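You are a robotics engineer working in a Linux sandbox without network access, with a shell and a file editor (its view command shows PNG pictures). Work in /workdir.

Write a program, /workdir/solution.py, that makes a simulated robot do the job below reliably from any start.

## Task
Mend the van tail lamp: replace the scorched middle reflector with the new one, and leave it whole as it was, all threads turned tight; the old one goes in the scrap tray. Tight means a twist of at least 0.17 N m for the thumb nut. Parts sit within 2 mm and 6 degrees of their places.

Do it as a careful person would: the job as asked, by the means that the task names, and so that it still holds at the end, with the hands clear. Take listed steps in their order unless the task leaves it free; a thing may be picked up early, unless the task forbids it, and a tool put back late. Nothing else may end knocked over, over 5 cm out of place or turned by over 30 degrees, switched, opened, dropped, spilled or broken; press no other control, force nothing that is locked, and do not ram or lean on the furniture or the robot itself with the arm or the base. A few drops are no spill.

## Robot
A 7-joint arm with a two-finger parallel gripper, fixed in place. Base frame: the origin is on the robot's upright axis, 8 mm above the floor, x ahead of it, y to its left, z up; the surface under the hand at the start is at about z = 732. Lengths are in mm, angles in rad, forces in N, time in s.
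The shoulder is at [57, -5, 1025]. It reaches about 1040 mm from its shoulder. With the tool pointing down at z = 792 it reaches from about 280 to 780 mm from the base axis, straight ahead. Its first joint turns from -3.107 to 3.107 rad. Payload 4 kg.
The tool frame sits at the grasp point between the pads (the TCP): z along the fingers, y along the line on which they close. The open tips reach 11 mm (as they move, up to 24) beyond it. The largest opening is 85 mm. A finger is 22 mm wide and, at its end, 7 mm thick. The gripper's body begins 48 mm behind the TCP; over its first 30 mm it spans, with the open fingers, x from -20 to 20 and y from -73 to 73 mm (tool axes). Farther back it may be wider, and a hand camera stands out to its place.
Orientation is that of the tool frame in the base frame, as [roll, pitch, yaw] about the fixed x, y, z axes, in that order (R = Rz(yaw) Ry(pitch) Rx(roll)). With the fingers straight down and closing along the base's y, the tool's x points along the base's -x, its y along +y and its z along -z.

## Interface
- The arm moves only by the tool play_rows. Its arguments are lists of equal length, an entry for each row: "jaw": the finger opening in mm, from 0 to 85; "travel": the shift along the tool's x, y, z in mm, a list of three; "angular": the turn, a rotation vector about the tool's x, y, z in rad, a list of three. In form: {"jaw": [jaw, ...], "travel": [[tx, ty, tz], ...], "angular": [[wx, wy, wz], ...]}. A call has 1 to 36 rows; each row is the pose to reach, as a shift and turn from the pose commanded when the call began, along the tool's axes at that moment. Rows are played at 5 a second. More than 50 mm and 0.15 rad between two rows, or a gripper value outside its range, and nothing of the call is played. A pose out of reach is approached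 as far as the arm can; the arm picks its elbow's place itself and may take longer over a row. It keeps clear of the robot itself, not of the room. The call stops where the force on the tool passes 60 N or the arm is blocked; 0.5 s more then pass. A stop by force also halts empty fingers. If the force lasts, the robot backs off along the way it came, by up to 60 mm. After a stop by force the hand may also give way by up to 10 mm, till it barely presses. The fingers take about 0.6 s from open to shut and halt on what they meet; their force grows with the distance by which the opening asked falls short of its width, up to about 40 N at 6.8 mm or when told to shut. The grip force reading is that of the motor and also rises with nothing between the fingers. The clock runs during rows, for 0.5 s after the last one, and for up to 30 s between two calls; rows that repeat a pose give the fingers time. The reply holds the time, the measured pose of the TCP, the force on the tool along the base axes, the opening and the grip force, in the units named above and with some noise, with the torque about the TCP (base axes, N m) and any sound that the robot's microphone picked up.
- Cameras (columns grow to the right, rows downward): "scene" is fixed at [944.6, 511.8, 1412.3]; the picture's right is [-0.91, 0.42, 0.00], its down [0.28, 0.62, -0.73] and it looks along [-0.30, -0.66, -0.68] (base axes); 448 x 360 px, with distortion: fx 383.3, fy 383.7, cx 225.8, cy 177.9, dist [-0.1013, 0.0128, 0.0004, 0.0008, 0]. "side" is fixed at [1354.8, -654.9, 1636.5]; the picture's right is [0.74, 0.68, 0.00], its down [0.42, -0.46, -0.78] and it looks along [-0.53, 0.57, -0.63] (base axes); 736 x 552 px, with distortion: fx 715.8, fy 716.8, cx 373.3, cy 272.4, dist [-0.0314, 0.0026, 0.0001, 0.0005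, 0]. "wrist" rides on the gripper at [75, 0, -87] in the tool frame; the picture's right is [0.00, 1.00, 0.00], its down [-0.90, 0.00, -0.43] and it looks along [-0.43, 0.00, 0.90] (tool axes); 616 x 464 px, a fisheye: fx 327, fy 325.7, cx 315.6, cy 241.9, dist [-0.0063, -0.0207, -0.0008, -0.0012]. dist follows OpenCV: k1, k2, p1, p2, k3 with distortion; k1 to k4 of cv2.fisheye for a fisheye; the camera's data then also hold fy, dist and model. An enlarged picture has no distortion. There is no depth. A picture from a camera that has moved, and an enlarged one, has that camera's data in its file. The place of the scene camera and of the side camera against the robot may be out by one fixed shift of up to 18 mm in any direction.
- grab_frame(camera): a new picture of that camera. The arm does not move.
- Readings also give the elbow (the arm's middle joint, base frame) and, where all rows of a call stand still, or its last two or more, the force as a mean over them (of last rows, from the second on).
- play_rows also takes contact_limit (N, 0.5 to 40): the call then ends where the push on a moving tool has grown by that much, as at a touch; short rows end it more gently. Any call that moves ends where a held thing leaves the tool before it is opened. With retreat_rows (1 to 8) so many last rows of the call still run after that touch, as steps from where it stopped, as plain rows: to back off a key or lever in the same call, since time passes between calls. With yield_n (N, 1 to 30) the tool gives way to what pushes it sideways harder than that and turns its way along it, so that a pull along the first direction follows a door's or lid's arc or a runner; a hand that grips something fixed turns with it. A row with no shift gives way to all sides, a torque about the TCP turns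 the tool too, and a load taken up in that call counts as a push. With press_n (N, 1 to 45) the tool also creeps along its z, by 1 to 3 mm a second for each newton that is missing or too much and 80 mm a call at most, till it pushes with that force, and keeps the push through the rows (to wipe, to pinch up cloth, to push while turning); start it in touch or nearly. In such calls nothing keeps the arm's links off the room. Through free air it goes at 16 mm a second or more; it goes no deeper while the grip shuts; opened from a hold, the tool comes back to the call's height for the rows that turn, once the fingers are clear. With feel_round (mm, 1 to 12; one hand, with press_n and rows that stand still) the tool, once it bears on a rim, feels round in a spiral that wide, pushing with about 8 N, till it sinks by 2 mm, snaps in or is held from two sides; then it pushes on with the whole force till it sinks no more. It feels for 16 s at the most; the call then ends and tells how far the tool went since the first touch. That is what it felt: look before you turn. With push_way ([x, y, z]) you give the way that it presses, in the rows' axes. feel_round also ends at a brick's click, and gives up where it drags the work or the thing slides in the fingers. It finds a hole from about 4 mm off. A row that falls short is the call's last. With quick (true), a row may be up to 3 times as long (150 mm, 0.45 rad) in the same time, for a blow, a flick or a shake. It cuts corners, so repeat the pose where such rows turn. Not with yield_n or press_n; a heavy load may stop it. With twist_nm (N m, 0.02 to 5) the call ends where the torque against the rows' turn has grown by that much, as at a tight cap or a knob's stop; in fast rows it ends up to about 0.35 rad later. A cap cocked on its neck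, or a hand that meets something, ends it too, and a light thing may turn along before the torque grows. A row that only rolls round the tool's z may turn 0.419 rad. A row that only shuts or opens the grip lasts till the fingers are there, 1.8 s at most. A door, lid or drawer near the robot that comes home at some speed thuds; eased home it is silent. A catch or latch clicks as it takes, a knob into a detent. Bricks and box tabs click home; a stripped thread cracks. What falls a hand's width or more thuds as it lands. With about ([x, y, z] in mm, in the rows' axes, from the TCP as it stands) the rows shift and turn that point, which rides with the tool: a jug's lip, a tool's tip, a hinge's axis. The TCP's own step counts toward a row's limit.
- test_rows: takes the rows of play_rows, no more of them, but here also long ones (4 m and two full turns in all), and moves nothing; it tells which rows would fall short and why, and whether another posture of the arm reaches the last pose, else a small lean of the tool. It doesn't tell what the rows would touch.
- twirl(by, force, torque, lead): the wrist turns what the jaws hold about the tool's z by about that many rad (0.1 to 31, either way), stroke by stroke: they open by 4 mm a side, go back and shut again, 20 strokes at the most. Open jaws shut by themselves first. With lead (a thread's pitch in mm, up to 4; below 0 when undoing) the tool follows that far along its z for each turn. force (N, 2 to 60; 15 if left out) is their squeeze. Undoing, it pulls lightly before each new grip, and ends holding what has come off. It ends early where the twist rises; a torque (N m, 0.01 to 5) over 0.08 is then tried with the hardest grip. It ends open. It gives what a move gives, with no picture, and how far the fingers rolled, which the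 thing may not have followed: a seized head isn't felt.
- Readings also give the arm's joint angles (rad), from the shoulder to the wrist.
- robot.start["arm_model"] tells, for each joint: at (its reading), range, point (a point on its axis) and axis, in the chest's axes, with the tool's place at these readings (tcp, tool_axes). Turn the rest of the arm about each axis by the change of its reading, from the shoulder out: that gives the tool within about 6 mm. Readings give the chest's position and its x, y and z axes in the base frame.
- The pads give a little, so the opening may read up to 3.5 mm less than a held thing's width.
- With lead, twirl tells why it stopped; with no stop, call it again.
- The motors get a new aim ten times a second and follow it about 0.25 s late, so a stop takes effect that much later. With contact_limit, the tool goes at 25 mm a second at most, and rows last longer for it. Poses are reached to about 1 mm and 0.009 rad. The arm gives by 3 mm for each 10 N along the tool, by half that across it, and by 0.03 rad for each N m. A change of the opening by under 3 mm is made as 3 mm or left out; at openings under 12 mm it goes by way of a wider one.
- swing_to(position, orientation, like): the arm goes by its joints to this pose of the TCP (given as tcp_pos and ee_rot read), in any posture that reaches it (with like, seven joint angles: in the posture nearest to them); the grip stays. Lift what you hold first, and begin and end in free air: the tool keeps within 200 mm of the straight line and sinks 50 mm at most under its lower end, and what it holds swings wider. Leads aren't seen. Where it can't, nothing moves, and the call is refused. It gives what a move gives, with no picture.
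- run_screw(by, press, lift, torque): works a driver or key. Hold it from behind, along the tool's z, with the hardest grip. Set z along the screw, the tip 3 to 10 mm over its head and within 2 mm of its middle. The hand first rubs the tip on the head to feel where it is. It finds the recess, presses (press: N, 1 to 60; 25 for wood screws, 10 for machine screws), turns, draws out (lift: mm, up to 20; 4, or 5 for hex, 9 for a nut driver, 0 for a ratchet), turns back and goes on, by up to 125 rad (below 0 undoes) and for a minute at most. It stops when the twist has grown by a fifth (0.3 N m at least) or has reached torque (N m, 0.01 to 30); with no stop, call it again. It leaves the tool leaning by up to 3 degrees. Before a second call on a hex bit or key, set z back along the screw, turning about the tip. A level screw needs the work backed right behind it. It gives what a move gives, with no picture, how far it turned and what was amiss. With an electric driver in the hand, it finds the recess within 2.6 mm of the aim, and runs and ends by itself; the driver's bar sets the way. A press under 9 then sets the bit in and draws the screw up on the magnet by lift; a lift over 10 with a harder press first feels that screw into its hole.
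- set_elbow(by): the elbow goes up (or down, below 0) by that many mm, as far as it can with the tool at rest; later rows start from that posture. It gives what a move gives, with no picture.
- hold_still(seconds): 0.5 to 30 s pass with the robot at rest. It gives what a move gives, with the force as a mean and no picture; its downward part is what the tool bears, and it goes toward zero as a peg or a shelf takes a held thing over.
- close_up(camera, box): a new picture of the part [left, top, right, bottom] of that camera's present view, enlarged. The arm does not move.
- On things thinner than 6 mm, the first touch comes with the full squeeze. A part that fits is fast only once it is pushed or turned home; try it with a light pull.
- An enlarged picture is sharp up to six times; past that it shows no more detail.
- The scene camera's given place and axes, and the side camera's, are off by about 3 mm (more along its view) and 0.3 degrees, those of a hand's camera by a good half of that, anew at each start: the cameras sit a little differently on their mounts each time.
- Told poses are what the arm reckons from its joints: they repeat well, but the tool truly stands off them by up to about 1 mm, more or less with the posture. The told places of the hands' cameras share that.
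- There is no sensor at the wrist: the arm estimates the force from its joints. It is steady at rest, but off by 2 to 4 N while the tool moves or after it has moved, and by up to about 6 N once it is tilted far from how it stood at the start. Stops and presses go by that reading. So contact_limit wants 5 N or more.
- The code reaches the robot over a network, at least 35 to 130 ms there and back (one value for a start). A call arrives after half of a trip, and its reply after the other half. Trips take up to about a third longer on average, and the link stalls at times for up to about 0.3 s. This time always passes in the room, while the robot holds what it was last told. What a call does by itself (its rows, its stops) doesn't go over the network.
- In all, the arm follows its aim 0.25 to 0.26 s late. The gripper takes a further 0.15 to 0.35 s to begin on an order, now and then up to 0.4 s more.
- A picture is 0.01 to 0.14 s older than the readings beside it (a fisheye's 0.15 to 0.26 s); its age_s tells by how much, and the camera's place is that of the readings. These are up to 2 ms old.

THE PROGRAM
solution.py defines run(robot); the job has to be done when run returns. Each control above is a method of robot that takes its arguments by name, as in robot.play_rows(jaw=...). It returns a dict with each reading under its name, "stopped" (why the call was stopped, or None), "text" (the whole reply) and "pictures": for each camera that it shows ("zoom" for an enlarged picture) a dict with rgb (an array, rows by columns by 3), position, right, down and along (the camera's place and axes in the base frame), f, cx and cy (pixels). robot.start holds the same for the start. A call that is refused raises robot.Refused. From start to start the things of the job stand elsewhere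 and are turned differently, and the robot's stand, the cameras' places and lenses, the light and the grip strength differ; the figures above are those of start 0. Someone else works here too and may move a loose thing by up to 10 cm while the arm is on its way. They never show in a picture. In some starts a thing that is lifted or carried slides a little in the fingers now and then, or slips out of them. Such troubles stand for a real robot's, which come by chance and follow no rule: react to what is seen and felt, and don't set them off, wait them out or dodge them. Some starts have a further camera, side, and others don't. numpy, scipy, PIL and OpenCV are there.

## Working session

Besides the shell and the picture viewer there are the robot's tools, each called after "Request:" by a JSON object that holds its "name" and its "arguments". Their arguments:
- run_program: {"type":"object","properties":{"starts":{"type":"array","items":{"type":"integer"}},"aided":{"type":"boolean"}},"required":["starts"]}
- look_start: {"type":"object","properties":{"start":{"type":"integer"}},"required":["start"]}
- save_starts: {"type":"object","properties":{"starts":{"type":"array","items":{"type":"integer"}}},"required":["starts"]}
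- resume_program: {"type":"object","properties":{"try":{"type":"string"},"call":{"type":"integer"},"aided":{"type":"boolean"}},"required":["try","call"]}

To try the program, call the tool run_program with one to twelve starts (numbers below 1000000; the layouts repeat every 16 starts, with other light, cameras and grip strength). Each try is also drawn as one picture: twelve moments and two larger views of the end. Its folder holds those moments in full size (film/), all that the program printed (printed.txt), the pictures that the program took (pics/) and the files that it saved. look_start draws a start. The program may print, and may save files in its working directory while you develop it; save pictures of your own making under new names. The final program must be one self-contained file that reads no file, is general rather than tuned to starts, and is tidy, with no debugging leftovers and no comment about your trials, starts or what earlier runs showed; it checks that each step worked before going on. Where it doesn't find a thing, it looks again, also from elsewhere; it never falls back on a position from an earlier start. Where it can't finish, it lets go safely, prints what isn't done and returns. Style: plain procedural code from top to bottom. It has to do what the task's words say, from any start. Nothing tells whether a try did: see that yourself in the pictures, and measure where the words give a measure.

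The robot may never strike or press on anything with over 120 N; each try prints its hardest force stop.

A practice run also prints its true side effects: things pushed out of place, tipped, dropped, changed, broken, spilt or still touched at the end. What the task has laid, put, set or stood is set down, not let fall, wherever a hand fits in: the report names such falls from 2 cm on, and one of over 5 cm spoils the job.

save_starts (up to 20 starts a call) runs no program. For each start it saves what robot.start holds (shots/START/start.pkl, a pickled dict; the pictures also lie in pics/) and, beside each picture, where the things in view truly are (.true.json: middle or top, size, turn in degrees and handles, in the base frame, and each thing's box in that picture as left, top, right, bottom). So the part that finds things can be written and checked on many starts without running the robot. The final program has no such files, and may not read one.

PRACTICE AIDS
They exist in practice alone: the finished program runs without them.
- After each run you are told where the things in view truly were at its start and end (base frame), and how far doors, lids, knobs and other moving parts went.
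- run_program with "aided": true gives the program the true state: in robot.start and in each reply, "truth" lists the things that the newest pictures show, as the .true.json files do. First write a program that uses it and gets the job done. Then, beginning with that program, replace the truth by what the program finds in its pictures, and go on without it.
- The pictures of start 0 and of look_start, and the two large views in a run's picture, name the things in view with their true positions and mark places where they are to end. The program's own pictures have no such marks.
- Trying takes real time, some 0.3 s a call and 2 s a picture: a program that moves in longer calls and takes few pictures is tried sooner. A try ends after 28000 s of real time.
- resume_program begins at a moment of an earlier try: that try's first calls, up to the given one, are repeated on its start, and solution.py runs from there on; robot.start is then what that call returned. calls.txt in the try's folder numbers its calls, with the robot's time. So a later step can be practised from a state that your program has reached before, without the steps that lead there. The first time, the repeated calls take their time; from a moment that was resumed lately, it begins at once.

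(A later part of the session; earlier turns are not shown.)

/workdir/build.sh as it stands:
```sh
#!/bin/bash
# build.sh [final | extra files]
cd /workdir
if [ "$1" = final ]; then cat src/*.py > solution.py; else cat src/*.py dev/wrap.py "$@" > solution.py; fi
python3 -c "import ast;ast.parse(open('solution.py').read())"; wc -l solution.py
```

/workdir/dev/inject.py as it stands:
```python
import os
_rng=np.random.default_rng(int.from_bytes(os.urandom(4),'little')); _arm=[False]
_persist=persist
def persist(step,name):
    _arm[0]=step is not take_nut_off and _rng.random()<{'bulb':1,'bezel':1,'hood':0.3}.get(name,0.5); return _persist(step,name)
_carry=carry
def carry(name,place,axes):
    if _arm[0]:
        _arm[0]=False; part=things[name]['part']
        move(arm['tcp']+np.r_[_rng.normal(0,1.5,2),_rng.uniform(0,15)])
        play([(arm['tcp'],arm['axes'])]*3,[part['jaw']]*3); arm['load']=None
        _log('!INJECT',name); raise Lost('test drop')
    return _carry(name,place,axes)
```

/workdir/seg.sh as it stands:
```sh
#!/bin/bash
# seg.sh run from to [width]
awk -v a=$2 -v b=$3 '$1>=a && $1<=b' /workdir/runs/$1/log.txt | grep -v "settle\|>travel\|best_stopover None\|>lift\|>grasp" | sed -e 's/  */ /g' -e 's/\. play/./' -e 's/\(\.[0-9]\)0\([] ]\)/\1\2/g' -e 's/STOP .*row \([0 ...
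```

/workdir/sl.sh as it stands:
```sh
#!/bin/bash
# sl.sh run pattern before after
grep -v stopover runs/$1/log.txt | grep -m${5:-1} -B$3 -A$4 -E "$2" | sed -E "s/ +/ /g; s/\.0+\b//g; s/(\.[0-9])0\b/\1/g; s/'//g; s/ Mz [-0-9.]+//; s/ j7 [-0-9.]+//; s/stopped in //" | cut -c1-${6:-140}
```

```bash
cd /workdir && for s in 5008 5013; do echo == $s; awk '/persist put_nut_on first/{p=1} /persist put_nut_on second/{p=0} p' runs/043_start$s/log.txt | grep -E "twis|twir|TRUTH|feel_nut|tighten" | sed -E "s/ +/ /g; s/\.0+\b//g; s/'//g; s/stopped in //" | cut -c1-170; done
```

```text
== 5008
 386 704 TRUTH thumb nut (611 152 26.4) yaw -4 tilt 0
 387 705 TRUTH thumb nut (610 153 89.4) yaw -4 tilt 0
 388 709 TRUTH thumb nut (627 -88 6.4) yaw -95 tilt 0
 388 709 TRUTH thumb nut (707 155 87.4) yaw 133 tilt 0
 389 710 TRUTH thumb nut (707 154 79.4) yaw 133 tilt 0
 391 712 TRUTH thumb nut (707 154 66.4) yaw 133 tilt 0
 392 714 TRUTH thumb nut (627 -88 6.4) yaw -95 tilt 0
 392 714 TRUTH thumb nut (707 154 56.4) yaw 133 tilt 0
 398 726 . play 16 twist=0.2 (706.6 153.4 74.8) e (0.4 -0.2 -0.2) h0.974/0.004 F [0 0.50 0.60] Mz 0.29 w 23.10 g 52.20 j7 -2.06 el458 
 402 738 . play 16 twist=0.2 (706 153.4 74.4) e (-0.2 -0.2 0.1) h2.841/0.003 F [-1.40 1.50 0.60] Mz 0.12 w 23.70 g 51.40 j7 -0.44 el492 STOP row 11: the torque grew by th
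 404 741 >tighten
 405 748 . twir 0 (706.5 153.6 74.1) e h-2.911/0.005 F [-1.65 0.65 -0.76] Mz 0.01 w 35.70 g 0.20 j7 -0.24 el471 
 406 756 . twir 0 (706.3 153.6 73.8) e h2.171/0.002 F [-0.46 0.62 0.36] Mz 0.12 w 35.70 g 0 j7 -1.27 el491 
 407 763 . twir 0 (706.1 153.4 73.6) e h0.971/0.004 F [-0.81 1.72 0.11] Mz -0.04 w 35.70 g 0.10 j7 -2.30 el490 
 407 763 <tighten False
 410 775 . play 16 twist=0.2 (706.5 153.3 73.2) e (0.4 -0.1 0.4) h0.974/0.003 F [-1.10 -1.40 -1.40] Mz 0.09 w 24 g 51.70 j7 -2.01 el438 
 410 775 TRUTH thumb nut (707 154 53.4) yaw -69 tilt 0
 414 788 . play 16 twist=0.2 (706.3 152.8 71.3) e (0.2 -0.6 -0.8) h0.973/0.005 F [-0.90 -1 0] Mz -0.03 w 23.10 g 51.90 j7 -2.05 el450 
 418 801 . play 16 twist=0.2 (706.4 153 71) e (0.3 -0.4 -0.3) h0.976/0.005 F [-0.40 0.20 0.50] Mz 0.03 w 23.10 g 52.20 j7 -1.99 el435 
 422 813 . play 16 twist=0.2 (706.6 153.3 70.1) e (0.5 -0.1 -0.4) h2.721/0.003 F [0.30 0.60 1] Mz 0.18 w 23.10 g 51.70 j7 -0.56 el490 STOP row 11: the torque grew by the 
 424 816 >tighten
 425 823 . twir 0 (706.1 153.6 70) e h-2.901/0.002 F [-0.28 0.18 0.77] Mz -0.04 w 35.10 g 0 j7 -0.23 el470 
 426 831 . twir 0 (706.1 153.7 69.7) e h2.179/0.002 F [0.40 0.77 -0.02] Mz -0.06 w 35.10 g 0 j7 -1.26 el490 
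 427 838 . twir 0 (706.3 153.7 69.5) e h0.980/0.003 F [0.10 0.49 0.08] Mz -0.02 w 35.10 g 0 j7 -2.30 el490 
 427 838 <tighten False
 430 849 . play 16 twist=0.2 (706.6 153.1 68.4) e (0.3 -0.6 -0.3) h0.978/0.006 F [1.20 -1.90 -0.30] Mz -0.01 w 23.70 g 52 j7 -1.98 el428 
 430 849 TRUTH thumb nut (707 154 50.4) yaw 165 tilt 0
 431 850 TRUTH thumb nut (627 -88 6.4) yaw -95 tilt 0
 434 858 . play 16 twist=0.2 (705.9 153.7 68.6) e (-0.4 0 0.5) h-1.229/0.011 F [-0.50 0.30 0.60] Mz -0.43 w 23.10 g 51.40 j7 1.59 el486 STOP row 4: the torque grew by the
 436 860 >tighten
 437 873 . twir 0 (706.3 153.6 68.3) e h-1.810/0.011 F [0.29 0.86 -0.79] Mz 0.01 w 36 g 0 j7 1.13 el491 STOP the twist at the wrist rose to the torque asked for
 437 873 <tighten True
 439 876 >feel_nut (706.2 153.6 44)
 442 882 <feel_nut 776.49
== 5013
 388 710 TRUTH thumb nut (627 163 27.1) yaw 0 tilt 0
 389 711 TRUTH thumb nut (627 163 90.1) yaw 0 tilt 0
 390 715 TRUTH thumb nut (651 -76 7.1) yaw -160 tilt 0
 390 715 TRUTH thumb nut (719 181 88.1) yaw 138 tilt 0
 391 717 TRUTH thumb nut (719 182 79.1) yaw 138 tilt 0
 393 718 TRUTH thumb nut (719 181 68.1) yaw 138 tilt 0
 394 721 TRUTH thumb nut (651 -76 7.1) yaw -160 tilt 0
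 394 721 TRUTH thumb nut (719 181 57.1) yaw 138 tilt 0
 400 732 . play 16 twist=0.2 (718.6 182 74.7) e (-0.3 0.8 -0.3) h1.006/0.007 F [2.80 2.10 -0.10] Mz 0.06 w 23.10 g 48.80 j7 -2.06 el422 
 404 746 . play 16 twist=0.2 (719 182.3 73.9) e (0.1 1.1 -0.4) h1.007/0.007 F [2.20 1.70 -1.20] Mz 0.02 w 23.10 g 49.30 j7 -2.06 el424 
 408 758 . play 16 twist=0.2 (718.6 181.5 72.6) e (-0.3 0.3 -0.9) h1.011/0.005 F [1 0.30 -0.70] Mz 0.04 w 23.60 g 49.10 j7 -2.09 el435 
 412 771 . play 16 twist=0.2 (718.9 182.1 72.2) e (-0 0.9 -0.5) h1.007/0.003 F [3.50 0.70 -0.10] Mz 0 w 23.60 g 48.30 j7 -2.09 el431 
 412 771 TRUTH thumb nut (719 181 54.1) yaw 123 tilt 0
 416 785 . play 16 twist=0.2 (719.1 182.2 72.5) e (0.2 1 0.5) h1.007/0.004 F [4.20 1.30 2.50] Mz 0.05 w 24 g 48.90 j7 -2.14 el445 
 420 798 . play 16 twist=0.2 (718.9 182.1 70.8) e (-0 0.9 -0.4) h1.009/0.009 F [1.20 -0.70 -0.70] Mz 0.09 w 23.60 g 48.30 j7 -2.08 el431 
 424 812 . play 16 twist=0.2 (719 182.1 70.4) e (0.1 0.9 -0) h1.011/0.007 F [2.80 2.30 -0.60] Mz 0 w 23.10 g 49 j7 -2.08 el431 
 428 824 . play 16 twist=0.2 (718.4 182 68.8) e (-0.5 0.8 -1) h1.582/0.002 F [2 -0.30 -0.10] Mz -0.24 w 23.10 g 48 j7 -1.65 el456 STOP row 15: the torque grew by the amou
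 428 824 TRUTH thumb nut (719 181 51.1) yaw 135 tilt 0
 429 825 TRUTH thumb nut (651 -76 7.1) yaw -160 tilt 0
 430 829 >tighten
 431 842 . twir 0 (718.4 181.9 68.3) e h-2.238/0.003 F [3.15 -0.17 -0.86] Mz 0.09 w 36 g 0 j7 0.39 el438 STOP the twist at the wrist rose to the torque asked for
 431 842 <tighten True
 433 845 >feel_nut (718.9 181.2 44)
 436 850 <feel_nut 780.29
```

```bash
cd /workdir && ./sl.sh 043_start5005 "doesn.t sit" 32 14; echo; grep -n -E "lower|TRUTH bulb|!|=fit|hold" runs/043_start5007/log.txt | sed -E "s/ +/ /g" | grep -B28 -A14 -m1 '!lower' | cut -c1-120
```

```text
512: 256 490 hold (-0.2 0.0 34.0)
543: 273 512 TRUTH bulb (227.0 -757.0 22.4) yaw -154.00 tilt 4
544: 273 512 hold (-10.0 0.0 43.4)
547: 274 514 TRUTH bulb (228.0 -756.0 44.4) yaw -154.00 tilt 4
550: 275 516 TRUTH bulb (228.0 -756.0 79.4) yaw -154.00 tilt 4
553: 276 518 TRUTH bulb (353.0 -561.0 79.4) yaw -139.00 tilt 4
554: 276 518 >lower BULB (353.0 -561.0 27.0) h2.052/0.240
556: 277 519 TRUTH bulb (353.0 -561.0 67.4) yaw -139.00 tilt 4
557: 277 519 >look_at_hold BULB
559: 278 519 hold (-10.3 -0.0 44.6)
562: 279 520 TRUTH bulb (354.0 -561.0 56.4) yaw -139.00 tilt 4
564: 280 523 TRUTH bulb (354.0 -561.0 47.4) yaw -139.00 tilt 4
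566: 281 524 >look_at_hold BULB
568: 282 524 hold (-9.7 -0.0 44.0)
573: 285 530 >look_at_hold BULB
575: 286 530 hold (-9.9 -0.0 44.2)
580: 289 534 >look_at_hold BULB
582: 290 534 hold (-6.9 -0.0 40.4)
585: 291 536 TRUTH bulb (353.0 -560.0 52.4) yaw -139.00 tilt 5
587: 292 538 TRUTH bulb (353.0 -561.0 42.4) yaw -139.00 tilt 4
589: 293 540 TRUTH bulb (354.0 -562.0 64.4) yaw -140.00 tilt 3
590: 293 540 >look_at_hold BULB
592: 294 540 hold (-10.6 -0.0 45.2)
595: 295 541 TRUTH bulb (353.0 -562.0 57.4) yaw -140.00 tilt 3
597: 296 543 TRUTH bulb (354.0 -561.0 47.4) yaw -140.00 tilt 3
599: 297 545 TRUTH bulb (354.0 -561.0 69.4) yaw -140.00 tilt 3
600: 297 545 >look_at_hold BULB
602: 298 545 hold (-10.7 -0.0 45.4)
606: 300 548 !lower Lost("it doesn't go into its place")
611: 301 550 TRUTH bulb (355.0 -562.0 79.4) yaw -140.00 tilt 3
614: 302 552 TRUTH bulb (321.0 -369.0 78.4) yaw -140.00 tilt 3
616: 303 557 TRUTH bulb (321.0 -369.0 15.4) yaw -140.00 tilt 3
632: 316 577 =fit (320.8 -368.7 13.7) tilt 1.64 score 0.38
648: 322 590 hold (0.3 -0.0 41.7)
651: 323 592 TRUTH bulb (321.0 -369.0 37.4) yaw -140.00 tilt 0
654: 324 593 TRUTH bulb (321.0 -369.0 82.4) yaw -140.00 tilt 0
657: 325 595 TRUTH bulb (353.0 -560.0 81.4) yaw -147.00 tilt 0
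658: 325 595 >lower BULB (353.0 -561.0 27.0) h2.052/0.000
660: 326 596 TRUTH bulb (352.0 -560.0 67.4) yaw -148.00 tilt 0
661: 326 596 >look_at_hold BULB
664: 327 596 hold (0.3 -0.0 42.0)
667: 328 598 TRUTH bulb (353.0 -560.0 54.4) yaw -148.00 tilt 0
669: 329 600 TRUTH bulb (353.0 -561.0 41.4) yaw -148.00 tilt 0
```

```bash
cd /workdir && for s in 5008 5013; do echo == $s; awk '/persist put_nut_on second/{p=1} p' runs/043_start$s/log.txt | grep -E "twis|twir|feel_nut|tighten" | tail -9 | sed -E "s/ +/ /g; s/\.0+\b//g; s/'//g; s/stopped in //" | cut -c1-170; done; grep -n "!" runs/043_start5005/log.txt
```

```text
== 5008
 494 1040 <tighten False
 497 1052 . play 16 twist=0.2 (721.2 -90.2 69.3) e (0.6 0.4 -0.3) h0.971/0.011 F [1.10 -3.20 -0.10] Mz -0.12 w 23.70 g 51.70 j7 -1.66 el442 
 501 1064 . play 16 twist=0.2 (720.9 -90.5 68.5) e (0.3 0.1 -0.5) h0.967/0.008 F [2.50 -1.20 1.20] Mz -0.04 w 23.70 g 51.20 j7 -1.64 el431 
 505 1074 . play 16 twist=0.2 (720.9 -89.8 68.3) e (0.3 0.8 -0.7) h-2.074/0.009 F [-0.10 -0.50 1.40] Mz -0.36 w 23.70 g 51.30 j7 1.16 el485 STOP row 7: the torque grew by
 507 1076 >tighten
 508 1090 . twir 0 (721 -89.7 68) e h-2.371/0.009 F [-0.19 0.32 0.19] Mz -0.02 w 36 g 0.10 j7 0.89 el487 STOP the twist at the wrist rose to the torque asked for
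 508 1090 <tighten True
 510 1092 >feel_nut (721.1 -89.5 44)
 513 1098 <feel_nut 776.69
== 5013
 471 935 . play 16 twist=0.2 (740.8 -61 71.1) e (0 0.6 -0.9) h0.655/0.003 F [2.80 -1.10 0.30] Mz 0.03 w 24 g 48.50 j7 -2.09 el430 
 475 947 . play 16 twist=0.2 (740.7 -61.5 70.1) e (-0.1 0.1 -1.1) h0.650/0.003 F [0.90 -0.60 0.50] Mz -0.02 w 23.60 g 49 j7 -2.14 el442 
 479 964 . play 16 twist=0.2 (740.8 -61.2 69.7) e (0 0.4 -0.7) h0.650/0.003 F [1.10 0.80 -0.70] Mz 0.07 w 23.10 g 48.70 j7 -2.09 el426 
 483 976 . play 16 twist=0.2 (740.6 -61.6 69.4) e (-0.2 0 -0.4) h1.006/0.009 F [1.80 -0.10 0.80] Mz -0.16 w 23.10 g 49 j7 -1.87 el454 STOP row 16: the torque grew by the 
 485 981 >tighten
 486 993 . twir 0 (740.7 -61.5 68.9) e h-2.238/0.005 F [1.98 -0.26 -1.05] Mz 0.01 w 34.90 g 0.10 j7 0.72 el430 STOP the twist at the wrist rose to the torque asked for
 486 993 <tighten True
 488 996 >feel_nut (740.8 -61.6 44)
 491 1002 <feel_nut 780.09
270: 151   357  !lower Lost('it slipped out of the fingers')
```

```bash
cd /workdir && awk '/persist put_on lens/{p=1} /persist put_on bezel/{p=0} p' runs/043_start5005/log.txt | grep -E "TRUTH lamp lens|=m|is_at|hold|=fit|>|conta"| grep -v travel | sed -E "s/ +/ /g; s/\.0+\b//g; s/'//g; s/stopped in //" | cut -c1-130 | head -70
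```

```text
 367 662 >persist put_on lens
 367 662 >locate lens
 370 666 =match_rings [(685.4 302.3 0) 0.37] err lamp lens [0.4 0.3]
 370 666 >grasp lens h1.607/0
 373 669 . play 5 conta=8 (685.4 302.8 30.9) e (0 0.5 -0.1) h1.608/0.002 F [0.80 0.30 -0.30] Mz 0.01 w 62.40 g 0 j7 -1.86 el424 
 374 671 hold (0.5 0 30.8)
 374 671 >lift lens
 375 673 . play 6 conta=9 (685.3 302.9 53.8) e (-0.1 0.6 -0.2) h1.608/0.003 F [0.80 -0.80 -1.20] Mz -0.24 w 45.90 g 44.60 j7 -1.86
 375 673 TRUTH lamp lens (685 303 40) yaw 86 tilt 0
 376 674 TRUTH lamp lens (744 -117 48) yaw 92 tilt 0
 376 674 TRUTH lamp lens (685 303 93) yaw 86 tilt 0
 376 674 TRUTH lamp lens (739 3 48) yaw 92 tilt 0
 377 677 TRUTH lamp lens (741 -56 95) yaw 86 tilt 0
 377 677 >lower LENS (741.4 -57.3 32) h1.607/0
 378 678 TRUTH lamp lens (744 -117 48) yaw 92 tilt 0
 378 678 TRUTH lamp lens (741 -57 75) yaw 86 tilt 0
 378 678 TRUTH lamp lens (739 3 48) yaw 92 tilt 0
 378 678 >look_at_hold LENS
 379 678 =match_rings [(739.8 -53.9 52.4) 0.19] err reflector [-1.2 3.1]
 379 678 =match_rings [(740.5 -54.1 49.4) 0.18] err reflector [-0.5 2.9]
 379 678 =match_rings [(742.3 -55 46.4) 0.14] err bulb [0.3 2]
 379 678 =match_in_depth [(740.7 -56.4 59.2) 0.31] err reflector [-0.3 0.6]
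 379 678 hold (0.5 0 29.1)
 380 681 TRUTH lamp lens (741 -57 60) yaw 86 tilt 0
 381 683 . play 10 conta=6 (741.2 -56.3 62.4) e (-0 0.6 7.4) h1.608/0.003 F [1.10 0 1.20] Mz 0.18 w 45.90 g 44.30 j7 -1.32 el452 S
 381 683 TRUTH lamp lens (744 -117 48) yaw 92 tilt 0
 381 683 TRUTH lamp lens (741 -56 48) yaw 86 tilt 0
 381 683 TRUTH lamp lens (739 3 48) yaw 92 tilt 0
 383 686 >is_at lens (741.4 -57.3 32) 1.50
 385 687 =match_rings [(741 -55.7 32) 0.37] err lamp lens [0 0.3]
 385 687 <is_at False
 385 687 >free_hand
 386 688 >stand_up lens
 386 688 >find_fallen lens
 386 688 >pose_at lens (741 -55.7 48.5) 32
 395 700 =fit (740.9 -56.5 48.8) tilt 0.16 score 0.25
 395 700 >locate lens
 398 710 =match_rings [(741 -56.2 32) 0.38] err lamp lens [ 0 -0.2]
 398 710 >grasp lens h1.607/0
 400 713 . play 6 conta=8 (740.4 -56.6 62.7) e (-0.6 -0.4 -0.3) h1.604/0.003 F [0.10 -1.40 -1.80] Mz 0.12 w 62.10 g 0.10 j7 -1.33 
 401 715 hold (-0.3 -0 31.1)
 401 715 >lift lens
 402 717 . play 6 conta=9 (740.9 -56.4 86.1) e (-0.1 -0.2 0.1) h1.611/0.004 F [-1.10 1.40 -1.60] Mz -0.16 w 46.40 g 44.50 j7 -1.33
 402 717 TRUTH lamp lens (741 -57 71) yaw 88 tilt 0
 403 718 TRUTH lamp lens (744 -117 48) yaw 92 tilt 0
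 403 718 TRUTH lamp lens (741 -58 94) yaw 88 tilt 0
 403 718 TRUTH lamp lens (739 3 48) yaw 92 tilt 0
 404 719 >lower LENS (741.4 -57.3 32) h1.607/0
 405 720 TRUTH lamp lens (741 -59 74) yaw 88 tilt 1
 405 720 >look_at_hold LENS
 406 720 TRUTH lamp lens (744 -117 48) yaw 92 tilt 0
 406 720 =match_rings [(742 -56.2 48.8) 0.19] err bulb [-0 0.8]
 406 720 =match_rings [(739.5 -57.2 45.8) 0.16] err reflector [-1.5 -0.2]
 406 720 =match_in_depth [(741.4 -58.4 58.6) 0.28] err lamp lens [0.4 0.6]
 406 720 hold (-0.3 -0 31)
 407 723 TRUTH lamp lens (742 -58 61) yaw 88 tilt 1
 407 723 TRUTH lamp lens (739 3 48) yaw 92 tilt 0
 408 726 . play 10 conta=6 (741.8 -57.2 63.1) e (0.3 0.3 6.3) h1.611/0.005 F [-1.50 -0.10 -0.60] Mz 0.26 w 46.40 g 44.60 j7 -1.33 
 408 726 TRUTH lamp lens (742 -58 48) yaw 88 tilt 0
 409 726 TRUTH lamp lens (744 -117 48) yaw 92 tilt 0
 410 728 >is_at lens (741.4 -57.3 32) 1.50
 412 729 =match_rings [(742 -57.5 32) 0.37] err reflector [-0 0.5]
 412 729 <is_at True
```

```bash
cd /workdir && for s in 5008 5013; do echo == $s; awk '/persist put_nut_on second/{p=1} p' runs/043_start$s/log.txt | grep -E "TRUTH thumb" | sed -E "s/ +/ /g; s/\.0+\b//g" | grep -E "\(7[0-9]+ -" | head -5; done; ./seg.sh 043_start5007 268 300 140 | grep -v TRUTH | head -60
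```

```text
== 5008
 451 897 TRUTH thumb nut (723 -90 88.4) yaw 43 tilt 0
 452 898 TRUTH thumb nut (722 -89 79.4) yaw 43 tilt 0
 454 900 TRUTH thumb nut (722 -89 67.4) yaw 43 tilt 0
 455 902 TRUTH thumb nut (722 -90 56.4) yaw 44 tilt 0
 480 980 TRUTH thumb nut (722 -90 53.4) yaw -143 tilt 0
== 5013
 445 866 TRUTH thumb nut (742 -62 89.1) yaw -37 tilt 0
 446 867 TRUTH thumb nut (741 -63 80.1) yaw -37 tilt 0
 448 869 TRUTH thumb nut (741 -62 66.1) yaw -37 tilt 0
 449 871 TRUTH thumb nut (741 -62 57.1) yaw -37 tilt 0
 467 921 TRUTH thumb nut (741 -62 54.1) yaw -50 tilt 0
 268 507 . 8 (226.2 -752.4 109.2) e (-0.3 -0.1 1.2) h1.792/0.242 F [-1.1 -1.1 -1.2] Mz -0.06 w 54.0 g 0.1 j7 -0.16 el443 
 269 508 . 3 (226.8 -752.6 93.6) e (0.3 -0.3 0.6) h1.792/0.242 F [-0.68 -1.3 -0.96] Mz 0.13 w 54.0 g 0.0 j7 -0.17 el437 
 270 508 =match_rings [(227.4 -756.9 7.0) 0.57] err bulb [0.4 0.1]
 270 508 <locate (227.4 -756.9 7.0)h1.79
 271 510 . 1 (227.2 -756.3 77.0) e (0.0 -0.3 -0.0) h1.792/0.241 F [0.2 -0.9 -1.2] Mz -0.05 w 25.9 g 0.1 j7 -0.18 el425 
 272 511 . 6 conta=8 (227.8 -755.7 50.5) e (0.6 0.3 -0.5) h1.792/0.241 F [-1.3 0.1 0.6] Mz 0.24 w 25.9 g 0.1 j7 -0.19 el414 
 273 512 . 1 (227.4 -756.2 51.5) e (0.2 -0.2 0.5) h1.786/0.241 F [-1.5 0.5 0.37] Mz 0.18 w 16.7 g 50.5 j7 -0.19 el414 
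 273 512 hold (-10.0 0.0 43.4)
 274 514 . 6 conta=9 (227.6 -756.0 73.4) e (0.4 -0.0 0.4) h1.786/0.241 F [-2.2 -0.2 -2.8] Mz 0.16 w 16.7 g 50.5 j7 -0.18 el423 
 275 516 . 2 (228.1 -755.5 107.9) e (0.9 0.5 -0.1) h1.786/0.241 F [-1.2 0.0 -0.7] Mz 0.11 w 16.7 g 51.0 j7 -0.16 el436 
 276 518 . 8 (352.7 -560.7 108.1) e (0.0 -0.2 0.1) h2.050/0.235 F [-3.7 -1.5 -1.4] Mz 0.13 w 16.7 g 50.4 j7 -0.44 el560 
 276 518 >lower BULB (353.0 -561.0 27.0) h2.052/0.240
 277 519 . 4 (352.6 -560.8 96.7) e (-0.1 -0.3 0.2) h2.051/0.239 F [-2.56 0.74 -0.75] Mz 0.14 w 16.7 g 50.3 j7 -0.45 el556 
 277 519 >look_at_hold BULB
 278 519 =match_in_depth [(353.5 -562.1 53.1) 0.38] err reflector [ 0.5 -1.1]
 278 519 hold (-10.3 -0.0 44.6)
 278 519 =match_rings [(352.2 -561.9 53.1) 0.42] err reflector [-0.8 -0.9]
 279 520 . 2 (353.7 -560.6 85.5) e (-0.5 0.3 -0.2) h2.051/0.237 F [-1.4 -0.6 -1.2] Mz 0.27 w 16.7 g 50.7 j7 -0.46 el550 
 280 523 . 10 conta=6.0 (353.7 -561.1 76.3) e (-0.4 -0.2 9.6) h2.051/0.237 F [-0.9 0.5 0.0] Mz 0.2 w 16.7 g 51.0 j7 -0.47 el546 STOP8 the fo
 281 524 . 5 (354.6 -560.7 98.6) e (0.4 0.2 0.9) h2.051/0.239 F [-1.07 0.94 -1.82] Mz 0.04 w 16.7 g 50.8 j7 -0.45 el557 
 281 524 >look_at_hold BULB
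 282 524 =match_in_depth [(355.7 -562.4 55.9) 0.37] err bulb [ 1.7 -1.4]
 282 524 hold (-9.7 -0.0 44.0)
 282 524 =match_rings [(354.3 -561.9 55.9) 0.41] err bulb [ 0.3 -0.9]
 283 526 . 3 (354.3 -560.5 84.9) e (0.1 0.5 -0.1) h2.051/0.239 F [-1.0 -0.6 0.8] Mz 0.27 w 16.7 g 51.4 j7 -0.46 el551 
 284 528 . 10 conta=6.0 (354.3 -561.0 76.7) e (0.1 -0.1 10.7) h2.051/0.239 F [0.1 -0.8 1.1] Mz 0.03 w 16.7 g 51.0 j7 -0.46 el547 STOP8 the f
 285 530 . 5 (353.8 -560.7 96.9) e (-0.4 0.3 -0.1) h2.051/0.239 F [-0.6 -0.24 -0.92] Mz -0.07 w 16.7 g 50.6 j7 -0.44 el557 
 285 530 >look_at_hold BULB
 286 530 =match_in_depth [(354.8 -562.2 53.9) 0.37] err bulb [ 0.8 -1.2]
 286 530 hold (-9.9 -0.0 44.2)
 286 530 =match_rings [(353.5 -561.6 53.9) 0.41] err bulb [-0.5 -0.6]
 287 531 . 2 (354.6 -562.6 85.0) e (-0.1 -0.4 -0.3) h2.051/0.239 F [-1.3 -0.1 -0.1] Mz 0.22 w 16.7 g 50.9 j7 -0.45 el550 
 288 533 . 10 conta=6.0 (354.7 -562.1 77.5) e (0.0 0.2 11.3) h2.051/0.239 F [-1.7 1.2 -0.3] Mz 0.24 w 16.7 g 50.9 j7 -0.45 el548 STOP7 the f
 289 534 . 4 (354.4 -561.2 97.9) e (0.1 0.2 0.6) h2.051/0.239 F [-1.12 0.8 -2.81] Mz 0.11 w 16.7 g 50.6 j7 -0.43 el557 
 289 534 >look_at_hold BULB
 290 534 =match_in_depth [(356.6 -564.4 59.3) 0.38] err bulb [ 2.6 -3.4]
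 290 534 hold (-6.9 -0.0 40.4)
 290 534 =match_rings [(354.8 -563.1 59.3) 0.31] err bulb [ 0.8 -2.1]
 291 536 . 3 (353.7 -559.7 81.1) e (0.1 0.1 0.2) h2.051/0.239 F [-2.6 -0.7 0.0] Mz 0.07 w 16.7 g 51.3 j7 -0.45 el551 
 292 538 . 10 conta=6.0 (353.4 -560.1 70.8) e (-0.2 -0.4 8.9) h2.052/0.243 F [-2.6 -1.3 1.9] Mz 0.12 w 16.7 g 50.4 j7 -0.46 el548 STOP9 the 
 293 540 . 5 (354.0 -561.2 92.9) e (-0.0 -0.6 0.0) h2.052/0.241 F [-2.04 0.35 -1.69] Mz 0.1 w 16.7 g 50.9 j7 -0.43 el558 
 293 540 >look_at_hold BULB
 294 540 =match_in_depth [(354.8 -562.5 48.8) 0.39] err bulb [ 0.8 -0.5]
 294 540 hold (-10.6 -0.0 45.2)
 294 540 =match_rings [(353.8 -562.4 48.8) 0.45] err bulb [-0.2 -0.4]
 295 541 . 2 (353.4 -561.8 86.6) e (0.3 -0.4 0.2) h2.052/0.241 F [-0.6 0.9 0.2] Mz 0.24 w 16.7 g 51.3 j7 -0.44 el554 
 296 543 . 10 conta=6.0 (353.7 -560.5 76.0) e (0.6 1.0 8.5) h2.052/0.239 F [-1.0 0.7 -0.3] Mz 0.07 w 16.7 g 50.5 j7 -0.45 el552 STOP8 the fo
 297 545 . 5 (353.9 -560.6 98.6) e (-0.0 0.4 0.2) h2.051/0.241 F [-1.44 -0.44 -2.58] Mz 0.08 w 16.7 g 51.1 j7 -0.42 el560 
 297 545 >look_at_hold BULB
 298 545 =match_in_depth [(354.7 -561.8 54.3) 0.39] err bulb [ 0.7 -0.8]
 298 545 hold (-10.7 -0.0 45.4)
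 298 545 =match_rings [(353.8 -561.4 54.3) 0.47] err bulb [-0.2 -0.4]
 299 546 . 2 (354.8 -561.1 87.7) e (-0.0 -0.2 1.1) h2.051/0.241 F [-1.9 1.2 -0.8] Mz 0.12 w 16.7 g 50.2 j7 -0.42 el555 
 300 548 . 10 conta=6.0 (354.2 -561.2 77.0) e (-0.6 -0.3 9.1) h2.051/0.239 F [-2.8 -1.0 -1.4] Mz 0.21 w 16.7 g 50.4 j7 -0.43 el552 STOP9 the
 300 548 !lower Lost("it doesn't go into its place")
 300 548 >free_hand
 300 548 >set_down bulb (320.7 -368.4 0.0) h2.052/0.240
```

```bash
cd /workdir && cp -r src /tmp/src_043 && ./build.sh dev/inject.py
```

```text
1930 solution.py
```

Request:
{"name": "run_program", "arguments": {"starts": [5016,5017,5018,5019,5022,5023], "aided": true}}

```text
start 5016: the program ran to its end; ended at 1267 s after 698 calls; force stops 0; side effects: fitting lens cleaner tipped; fitting lens cleaner on the floor; fitting lens cleaner was pushed out of place; picture: runs/044_start5016/film.png
truly, at the start (base frame, mm): reflector middle [882.0, 20.0, 749.0], turned 68.0 degrees; amber bulb hood middle [714.0, -11.0, 785.0], turned 91.0 degrees; lamp lens middle [715.0, -71.0, 787.0], turned 91.0 degrees; lamp lens middle [714.0, -11.0, 787.0], turned 91.0 degrees; lamp lens middle [714.0, 49.0, 787.0], turned 91.0 degrees; lamp bezel middle [714.0, -11.0, 778.0], turned 91.0 degrees; thumb nut middle [716.0, -133.0, 790.0], turned 91.0 degrees; thumb nut middle [713.0, 111.0, 790.0], turned 91.0 degrees; scorched middle reflector middle [714.0, -11.0, 771.0], turned 91.0 degrees; lamp scrap top [668.0, -282.0, 743.0], turned 91.0 degrees; leaflet middle [394.0, -16.0, 872.0], turned 77.0 degrees; parts box middle [332.0, -497.0, 789.0], turned 91.0 degrees
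truly, at the end (base frame, mm): reflector middle [715.0, -11.0, 771.0], turned -23.0 degrees; amber bulb hood middle [744.0, 207.0, 752.0], turned -148.0 degrees; lamp lens middle [715.0, -71.0, 787.0], turned 91.0 degrees; lamp lens middle [611.0, -11.0, 755.0], turned 165.0 degrees; lamp lens middle [714.0, 49.0, 787.0], turned 91.0 degrees; lamp bezel middle [547.0, -187.0, 743.0], turned 91.0 degrees; bulb middle [721.0, 199.0, 747.0], turned -176.0 degrees; thumb nut middle [619.0, -132.0, 746.0], turned -9.0 degrees; thumb nut middle [618.0, 101.0, 746.0], turned -8.0 degrees; scorched middle reflector middle [660.0, -277.0, 753.0], turned -179.0 degrees; lamp scrap top [668.0, -282.0, 743.0], turned 91.0 degrees; bulb holder middle [661.0, 240.0, 747.0], turned 91.0 degrees; leaflet middle [394.0, -16.0, 872.0], turned 77.0 degrees
The bezel has to be taken again: test drop.
The bulb has to be taken again: test drop.
The bulb has to be taken again: test drop.
The bulb has to be taken again: it is not in sight.
The bulb has to be taken again: the fingers are 0 mm apart.
The bulb has to be taken again: the fingers are 0 mm apart.
The bulb has to be taken again: the fingers are 24 mm apart.
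The bulb has to be taken again: the fingers are 24 mm apart.
The bulb has to be taken again: the fingers are 24 mm apart.
Stopped, as the bulb can't be handled.
Not done: put bulb in (bulb)
Not done: put on (hood)
Not done: put on (lens)
Not done: put on (bezel)
Not done: put nut on (first nut)
Not done: put nut on (second nut)

start 5017: the program ran to its end; ended at 1746 s after 892 calls; force stops 0; side effects: none; picture: runs/044_start5017/film.png
truly, at the start (base frame, mm): reflector middle [488.0, 349.0, 757.0], turned -63.0 degrees; amber bulb hood middle [573.0, 405.0, 793.0], turned -49.0 degrees; lamp lens middle [534.0, 450.0, 795.0], turned -49.0 degrees; lamp lens middle [573.0, 405.0, 795.0], turned -49.0 degrees; lamp lens middle [613.0, 359.0, 795.0], turned -49.0 degrees; lamp bezel middle [573.0, 405.0, 787.0], turned -49.0 degrees; thumb nut middle [493.0, 497.0, 798.0], turned -49.0 degrees; thumb nut middle [653.0, 313.0, 798.0], turned -49.0 degrees; scorched middle reflector middle [573.0, 405.0, 779.0], turned -49.0 degrees; lamp scrap top [434.0, 641.0, 751.0], turned -49.0 degrees
truly, at the end (base frame, mm): reflector middle [573.0, 404.0, 779.0], turned -150.0 degrees; amber bulb hood middle [573.0, 405.0, 793.0], turned -48.0 degrees; lamp lens middle [534.0, 450.0, 795.0], turned -49.0 degrees; lamp lens middle [573.0, 404.0, 795.0], turned -48.0 degrees; lamp lens middle [613.0, 359.0, 795.0], turned -49.0 degrees; lamp bezel middle [573.0, 405.0, 787.0], turned -49.0 degrees; thumb nut middle [493.0, 497.0, 798.0], turned -20.0 degrees; thumb nut middle [653.0, 313.0, 798.0], turned -26.0 degrees; scorched middle reflector middle [429.0, 634.0, 761.0], turned -82.0 degrees; lamp scrap top [434.0, 641.0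, 751.0], turned -49.0 degrees; bulb holder middle [783.0, 255.0, 755.0], turned -49.0 degrees; leaflet middle [766.0, 553.0, 880.0], turned -43.0 degrees; scrap tray middle [434.0, 641.0, 762.0], turned -49.0 degrees
The bezel has to be taken again: test drop.
The lens has to be taken again: test drop.
The bulb has to be taken again: test drop.
The old reflector has to be taken again: test drop.
The bulb has to be taken again: test drop.
The lens has to be taken again: test drop.
The bezel has to be taken again: test drop.
The second nut has to be taken again: test drop.
The lamp is whole again, with its new reflector; the old one is in the scrap tray.

start 5018: the program ran to its end; ended at 1131 s after 574 calls; force stops 0; side effects: none; picture: runs/044_start5018/film.png
truly, at the start (base frame, mm): reflector middle [853.0, 68.0, 748.0], turned 122.0 degrees; amber bulb hood middle [747.0, -59.0, 785.0], turned 90.0 degrees; lamp lens middle [747.0, -119.0, 787.0], turned 90.0 degrees; lamp lens middle [747.0, -59.0, 787.0], turned 90.0 degrees; lamp lens middle [748.0, 1.0, 787.0], turned 90.0 degrees; lamp bezel middle [747.0, -59.0, 778.0], turned 90.0 degrees; thumb nut middle [746.0, -181.0, 789.0], turned 90.0 degrees; thumb nut middle [748.0, 63.0, 789.0], turned 90.0 degrees; scorched middle reflector middle [747.0, -59.0, 770.0], turned 90.0 degrees; lamp scrap top [695.0, -329.0, 742.0], turned 90.0 degrees; leaflet middle [511.0, 31.0, 871.0], turned 98.0 degrees; bulb holder middle [689.0, 191.0, 746.0], turned 90.0 degrees; spray can middle [361.0, 474.0, 838.0], turned 90.0 degrees
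truly, at the end (base frame, mm): reflector middle [853.0, 68.0, 748.0], turned 122.0 degrees; amber bulb hood middle [603.0, -339.0, 752.0], turned 178.0 degrees; lamp lens middle [747.0, -119.0, 787.0], turned 89.0 degrees; lamp lens middle [427.0, -275.0, 755.0], turned 86.0 degrees; lamp lens middle [749.0, 0.0, 787.0], turned 94.0 degrees; lamp bezel middle [523.0, -331.0, 743.0], turned 74.0 degrees; bulb middle [740.0, -32.0, 779.0], turned -82.0 degrees; thumb nut middle [611.0, -259.0, 745.0], turned -23.0 degrees; thumb nut middle [683.0, 309.0, 745.0], turned 7.0 degrees; scorched middle reflector middle [747.0, -60.0, 770.0], turned 90.0 degrees; lamp scrap top [695.0, -329.0, 742.0], turned 90.0 degrees; leaflet middle [511.0, 31.0, 871.0], turned 98.0 degrees; bulb holder middle [689.0, 191.0, 746.0], turned 90.0 degrees; scrap tray middle [695.0, -329.0, 753.0], turned 90.0 degrees
The bezel has to be taken again: test drop.
The hood has to be taken again: test drop.
The bulb has to be taken again: test drop.
The bulb has to be taken again: the fingers are 0 mm apart.
The bulb has to be taken again: the fingers are 0 mm apart.
The bulb has to be taken again: the fingers are 0 mm apart.
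The bulb has to be taken again: the fingers are 0 mm apart.
The bulb has to be taken again: the fingers are 0 mm apart.
The bulb has to be taken again: the fingers are 0 mm apart.
Stopped, as the bulb can't be handled.
Not done: take bulb out (bulb)
Not done: scrap (old reflector)
Not done: put on (new reflector)
Not done: put bulb in (bulb)
Not done: put on (hood)
Not done: put on (lens)
Not done: put on (bezel)
Not done: put nut on (first nut)
Not done: put nut on (second nut)

start 5019: the program ran to its end; ended at 1664 s after 859 calls; force stops 0; side effects: none; picture: runs/044_start5019/film.png
truly, at the start (base frame, mm): reflector middle [299.0, -514.0, 751.0], turned -6.0 degrees; amber bulb hood middle [428.0, -499.0, 787.0], turned -129.0 degrees; lamp lens middle [466.0, -453.0, 789.0], turned -129.0 degrees; lamp lens middle [428.0, -499.0, 789.0], turned -129.0 degrees; lamp lens middle [390.0, -546.0, 789.0], turned -129.0 degrees; lamp bezel middle [429.0, -499.0, 780.0], turned -129.0 degrees; thumb nut middle [506.0, -405.0, 792.0], turned -129.0 degrees; thumb nut middle [351.0, -593.0, 792.0], turned -129.0 degrees; scorched middle reflector middle [428.0, -499.0, 773.0], turned -129.0 degrees; lamp scrap top [639.0, -323.0, 744.0], turned -129.0 degrees; bulb holder middle [316.0, -730.0, 748.0], turned -129.0 degrees
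truly, at the end (base frame, mm): reflector middle [429.0, -499.0, 773.0], turned -60.0 degrees; amber bulb hood middle [429.0, -499.0, 787.0], turned -135.0 degrees; lamp lens middle [466.0, -452.0, 789.0], turned -129.0 degrees; lamp lens middle [429.0, -499.0, 789.0], turned -130.0 degrees; lamp lens middle [390.0, -546.0, 789.0], turned -129.0 degrees; lamp bezel middle [429.0, -498.0, 780.0], turned -129.0 degrees; thumb nut middle [506.0, -405.0, 792.0], turned -123.0 degrees; thumb nut middle [351.0, -593.0, 792.0], turned -101.0 degrees; scorched middle reflector middle [631.0, -317.0, 755.0], turned -40.0 degrees; lamp scrap top [639.0, -323.0, 744.0], turned -129.0 degrees; scrap tray middle [639.0, -323.0, 755.0], turned -129.0 degrees; leaflet middle [634.0, -634.0, 873.0], turned -121.0 degrees; bulb holder middle [317.0, -730.0, 748.0], turned -130.0 degrees
The bezel has to be taken again: test drop.
The bezel has to be taken again: it slipped out of the fingers.
The lens has to be taken again: test drop.
The bulb has to be taken again: test drop.
The new reflector has to be taken again: it may have been knocked over.
The bulb has to be taken again: test drop.
The hood has to be taken again: test drop.
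The bezel has to be taken again: test drop.
The second nut has to be taken again: test drop.
The lamp is whole again, with its new reflector; the old one is in the scrap tray.

start 5022: the program ran to its end; ended at 1811 s after 918 calls; force stops 0; side effects: none; picture: runs/044_start5022/film.png
truly, at the start (base frame, mm): reflector middle [544.0, -253.0, 746.0], turned -9.0 degrees; amber bulb hood middle [671.0, -136.0, 783.0], turned -91.0 degrees; lamp lens middle [672.0, -76.0, 785.0], turned -91.0 degrees; lamp lens middle [671.0, -136.0, 785.0], turned -91.0 degrees; lamp lens middle [670.0, -196.0, 785.0], turned -91.0 degrees; lamp bezel middle [671.0, -136.0, 776.0], turned -91.0 degrees; thumb nut middle [672.0, -14.0, 787.0], turned -91.0 degrees; thumb nut middle [670.0, -258.0, 787.0], turned -91.0 degrees; scorched middle reflector middle [671.0, -136.0, 768.0], turned -91.0 degrees; lamp scrap top [724.0, 133.0, 740.0], turned -91.0 degrees
truly, at the end (base frame, mm): reflector middle [671.0, -137.0, 768.0], turned -71.0 degrees; amber bulb hood middle [672.0, -136.0, 783.0], turned -94.0 degrees; lamp lens middle [672.0, -76.0, 785.0], turned -91.0 degrees; lamp lens middle [672.0, -137.0, 785.0], turned -89.0 degrees; lamp lens middle [670.0, -196.0, 785.0], turned -91.0 degrees; lamp bezel middle [671.0, -136.0, 776.0], turned -91.0 degrees; thumb nut middle [672.0, -14.0, 787.0], turned -70.0 degrees; thumb nut middle [670.0, -258.0, 787.0], turned -64.0 degrees; scorched middle reflector middle [715.0, 132.0, 750.0], turned 23.0 degrees; lamp scrap top [724.0, 133.0, 740.0], turned -91.0 degrees; scrap tray middle [724.0, 133.0, 751.0], turned -91.0 degrees; leaflet middle [970.0, -117.0, 869.0], turned -78.0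 degrees; bulb holder middle [747.0, -381.0, 744.0], turned -93.0 degrees
The bezel has to be taken again: test drop.
The hood has to be taken again: test drop.
The bulb has to be taken again: test drop.
The bulb has to be taken again: test drop.
The bulb has to be taken again: the fingers are 0 mm apart.
The bulb has to be taken again: the fingers are 0 mm apart.
The bulb has to be taken again: the fingers are 0 mm apart.
The bulb has to be taken again: the fingers are 0 mm apart.
The lens has to be taken again: test drop.
The bezel has to be taken again: test drop.
The second nut has to be taken again: test drop.
The lamp is whole again, with its new reflector; the old one is in the scrap tray.

start 5023: the program ran to its end; ended at 1466 s after 744 calls; force stops 0; side effects: none; picture: runs/044_start5023/film.png
truly, at the start (base frame, mm): reflector middle [59.0, -546.0, 751.0], turned 139.0 degrees; amber bulb hood middle [353.0, -561.0, 787.0], turned -138.0 degrees; lamp lens middle [397.0, -520.0, 789.0], turned -138.0 degrees; lamp lens middle [353.0, -561.0, 789.0], turned -138.0 degrees; lamp lens middle [309.0, -601.0, 789.0], turned -138.0 degrees; lamp bezel middle [353.0, -561.0, 780.0], turned -138.0 degrees; thumb nut middle [443.0, -478.0, 792.0], turned -138.0 degrees; thumb nut middle [263.0, -643.0, 792.0], turned -138.0 degrees; scorched middle reflector middle [353.0, -561.0, 773.0], turned -138.0 degrees; lamp scrap top [586.0, -415.0, 745.0], turned -138.0 degrees
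truly, at the end (base frame, mm): reflector middle [353.0, -561.0, 773.0], turned 121.0 degrees; amber bulb hood middle [353.0, -561.0, 787.0], turned -138.0 degrees; lamp lens middle [397.0, -520.0, 789.0], turned -138.0 degrees; lamp lens middle [353.0, -560.0, 789.0], turned -138.0 degrees; lamp lens middle [309.0, -601.0, 789.0], turned -138.0 degrees; lamp bezel middle [353.0, -561.0, 780.0], turned -138.0 degrees; thumb nut middle [443.0, -478.0, 792.0], turned -126.0 degrees; thumb nut middle [263.0, -643.0, 792.0], turned -118.0 degrees; scorched middle reflector middle [579.0, -409.0, 755.0], turned -48.0 degrees; lamp scrap top [586.0, -415.0, 745.0], turned -138.0 degrees; scrap tray middle [586.0, -415.0, 756.0], turned -138.0 degrees; leaflet middle [589.0, -757.0, 873.0], turned -124.0 degrees; bulb holder middle [209.0, -774.0, 749.0], turned -138.0 degrees
The bezel has to be taken again: test drop.
The bulb has to be taken again: test drop.
The old reflector has to be taken again: test drop.
The bulb has to be taken again: test drop.
The bezel has to be taken again: test drop.
The lamp is whole again, with its new reflector; the old one is in the scrap tray.
```

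```bash
cd /workdir && awk '/persist put_bulb_in/{p=1} p' runs/044_start5016/log.txt | grep -E "=spots|=fit|!|>pose_at|TRUTH (bulb|spray|amber)|best_grip \[|roomy_place \[|set_down|search" | sed -E "s/ +/ /g; s/\.0+\b//g; s/'//g" | cut -c1-200 | head -60
```

```text
 424 794 TRUTH bulb (651 214 43.7) yaw -151 tilt 2
 425 795 TRUTH bulb (653 213 48.7) yaw -151 tilt 2
 426 797 TRUTH amber bulb hood (732 214 12.7) yaw -156 tilt 0
 426 797 TRUTH bulb (711 202 7.7) yaw -173 tilt 90
 426 797 !INJECT bulb
 427 798 >pose_at bulb (652.2 213 22.5) 32
 437 814 =spots [(620.2 197 78) (668.2 225 78)] [((711 202 7.7), 90)]
 437 814 =fit (666.6 225.7 75.8) tilt 148.45 score 0.07
 452 842 =spots [(569.9 -359.1 6) (785.9 104.9 6) (309.9 488.9 12) (345.9 488.9 60)] [((711 202 7.7), 90)]
 452 842 >pose_at bulb (569.9 -359.1 6) 24
 463 864 =spots [(565.9 -363.1 6) (565.9 -335.1 78) (545.9 -375.1 66)] [((711 202 7.7), 90)]
 463 864 =fit (562.9 -369.9 -1.5) tilt 87.31 score 0.03
 463 864 >pose_at bulb (785.9 104.9 6) 24
 472 886 =spots [(781.9 108.9 6) (793.9 128.9 78) (761.9 80.9 72) (797.9 92.9 78)] [((711 202 7.7), 90)]
 472 886 =fit (776.7 109.9 14.1) tilt 24.70 score 0.06
 472 886 >pose_at bulb (309.9 488.9 12) 24
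 478 902 TRUTH spray can (312 514 100.7) yaw 79 tilt 1
 480 905 TRUTH spray can (289 523 103.7) yaw 78 tilt 13
 482 908 TRUTH spray can (305 517 101.7) yaw 72 tilt 3
 483 908 =spots [(293.9 488.9 18) (333.9 492.9 6)] [((711 202 7.7), 90)]
 483 908 =fit (329.5 502.8 17.7) tilt 6.71 score 0.05
 483 908 >pose_at bulb (345.9 488.9 60) 24
 484 915 TRUTH spray can (312 511 99.7) yaw 82 tilt 0
 490 928 TRUTH spray can (310 509 99.7) yaw 75 tilt 0
 493 931 =spots [(341.9 496.9 78) (321.9 484.9 6)] [((711 202 7.7), 90)]
 493 931 =fit (341.5 501.2 71.1) tilt 3.37 score 0.06
 493 931 >pose_at bulb (713.9 112.9 48) 24
 503 954 =spots [(713.9 104.9 60)] [((711 202 7.7), 90)]
 503 954 =fit (713.5 110.4 40.2) tilt 15.64 score 0.10
 506 962 >search_part bulb
 558 991 !search_part Lost(it is not in sight)
 558 991 !locate Lost(it is not in sight)
 558 991 !stand_up Lost(it is not in sight)
 559 993 >pose_at bulb (721.7 192.5 15) 32
 570 1012 =spots [(709.7 192.5 6) (689.7 216.5 72) (741.7 224.5 78) (753.7 192.5 78)] [((711 202 7.7), 90)]
 570 1012 =fit (710.5 201.6 8.5) tilt 88.23 score 0.20
 570 1012 <best_grip [(709.6 208.8 28) h-1.446/0.330 0.91]
 570 1012 <roomy_place [(561.9 284.9 0) 5.23]
 577 1026 TRUTH amber bulb hood (724 214 17.7) yaw -147 tilt 35
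 577 1026 TRUTH bulb (686 198 7.7) yaw 9 tilt 90
 577 1026 !stand_up Lost(the fingers are 0 mm apart)
 578 1027 TRUTH amber bulb hood (729 214 15.7) yaw -153 tilt 19
 579 1028 TRUTH amber bulb hood (740 212 12.7) yaw -149 tilt 0
 579 1028 >pose_at bulb (708.8 216.8 15) 32
 591 1049 =spots [(720.8 192.8 78) (688.8 196.8 12) (740.8 208.8 36) (704.8 232.8 78)] [((686 198 7.7), 90)]
 591 1049 =fit (685.6 197 8.2) tilt 95.12 score 0.19
 591 1049 <best_grip [(683.9 207.6 27.4) h-1.412/0.660 0.91]
 591 1049 <roomy_place [(561.9 284.9 0) 5.23]
 601 1067 TRUTH bulb (721 199 7.7) yaw -176 tilt 90
 601 1067 TRUTH bulb holder (662 240 7.7) yaw 92 tilt 0
 601 1067 !stand_up Lost(the fingers are 0 mm apart)
 603 1069 >pose_at bulb (652.2 213 22.5) 32
 616 1090 =spots [(684.2 205 78)] [((721 199 7.7), 90)]
 616 1090 =fit (682.6 217.6 62.5) tilt 146.67 score 0.05
 631 1119 =spots [(569.9 -359.1 6) (785.9 104.9 6) (745.9 212.9 12) (413.9 -303.1 6)] [((721 199 7.7), 90)]
 631 1119 >pose_at bulb (569.9 -359.1 6) 24
 642 1141 =spots [(565.9 -363.1 6) (565.9 -335.1 78) (593.9 -355.1 78)] [((721 199 7.7), 90)]
 642 1141 =fit (562.4 -369.6 0.1) tilt 86.58 score 0.03
 642 1141 >pose_at bulb (785.9 104.9 6) 24
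 651 1162 =spots [(781.9 112.9 6) (793.9 128.9 78) (761.9 80.9 72) (797.9 92.9 78)] [((721 199 7.7), 90)]
```

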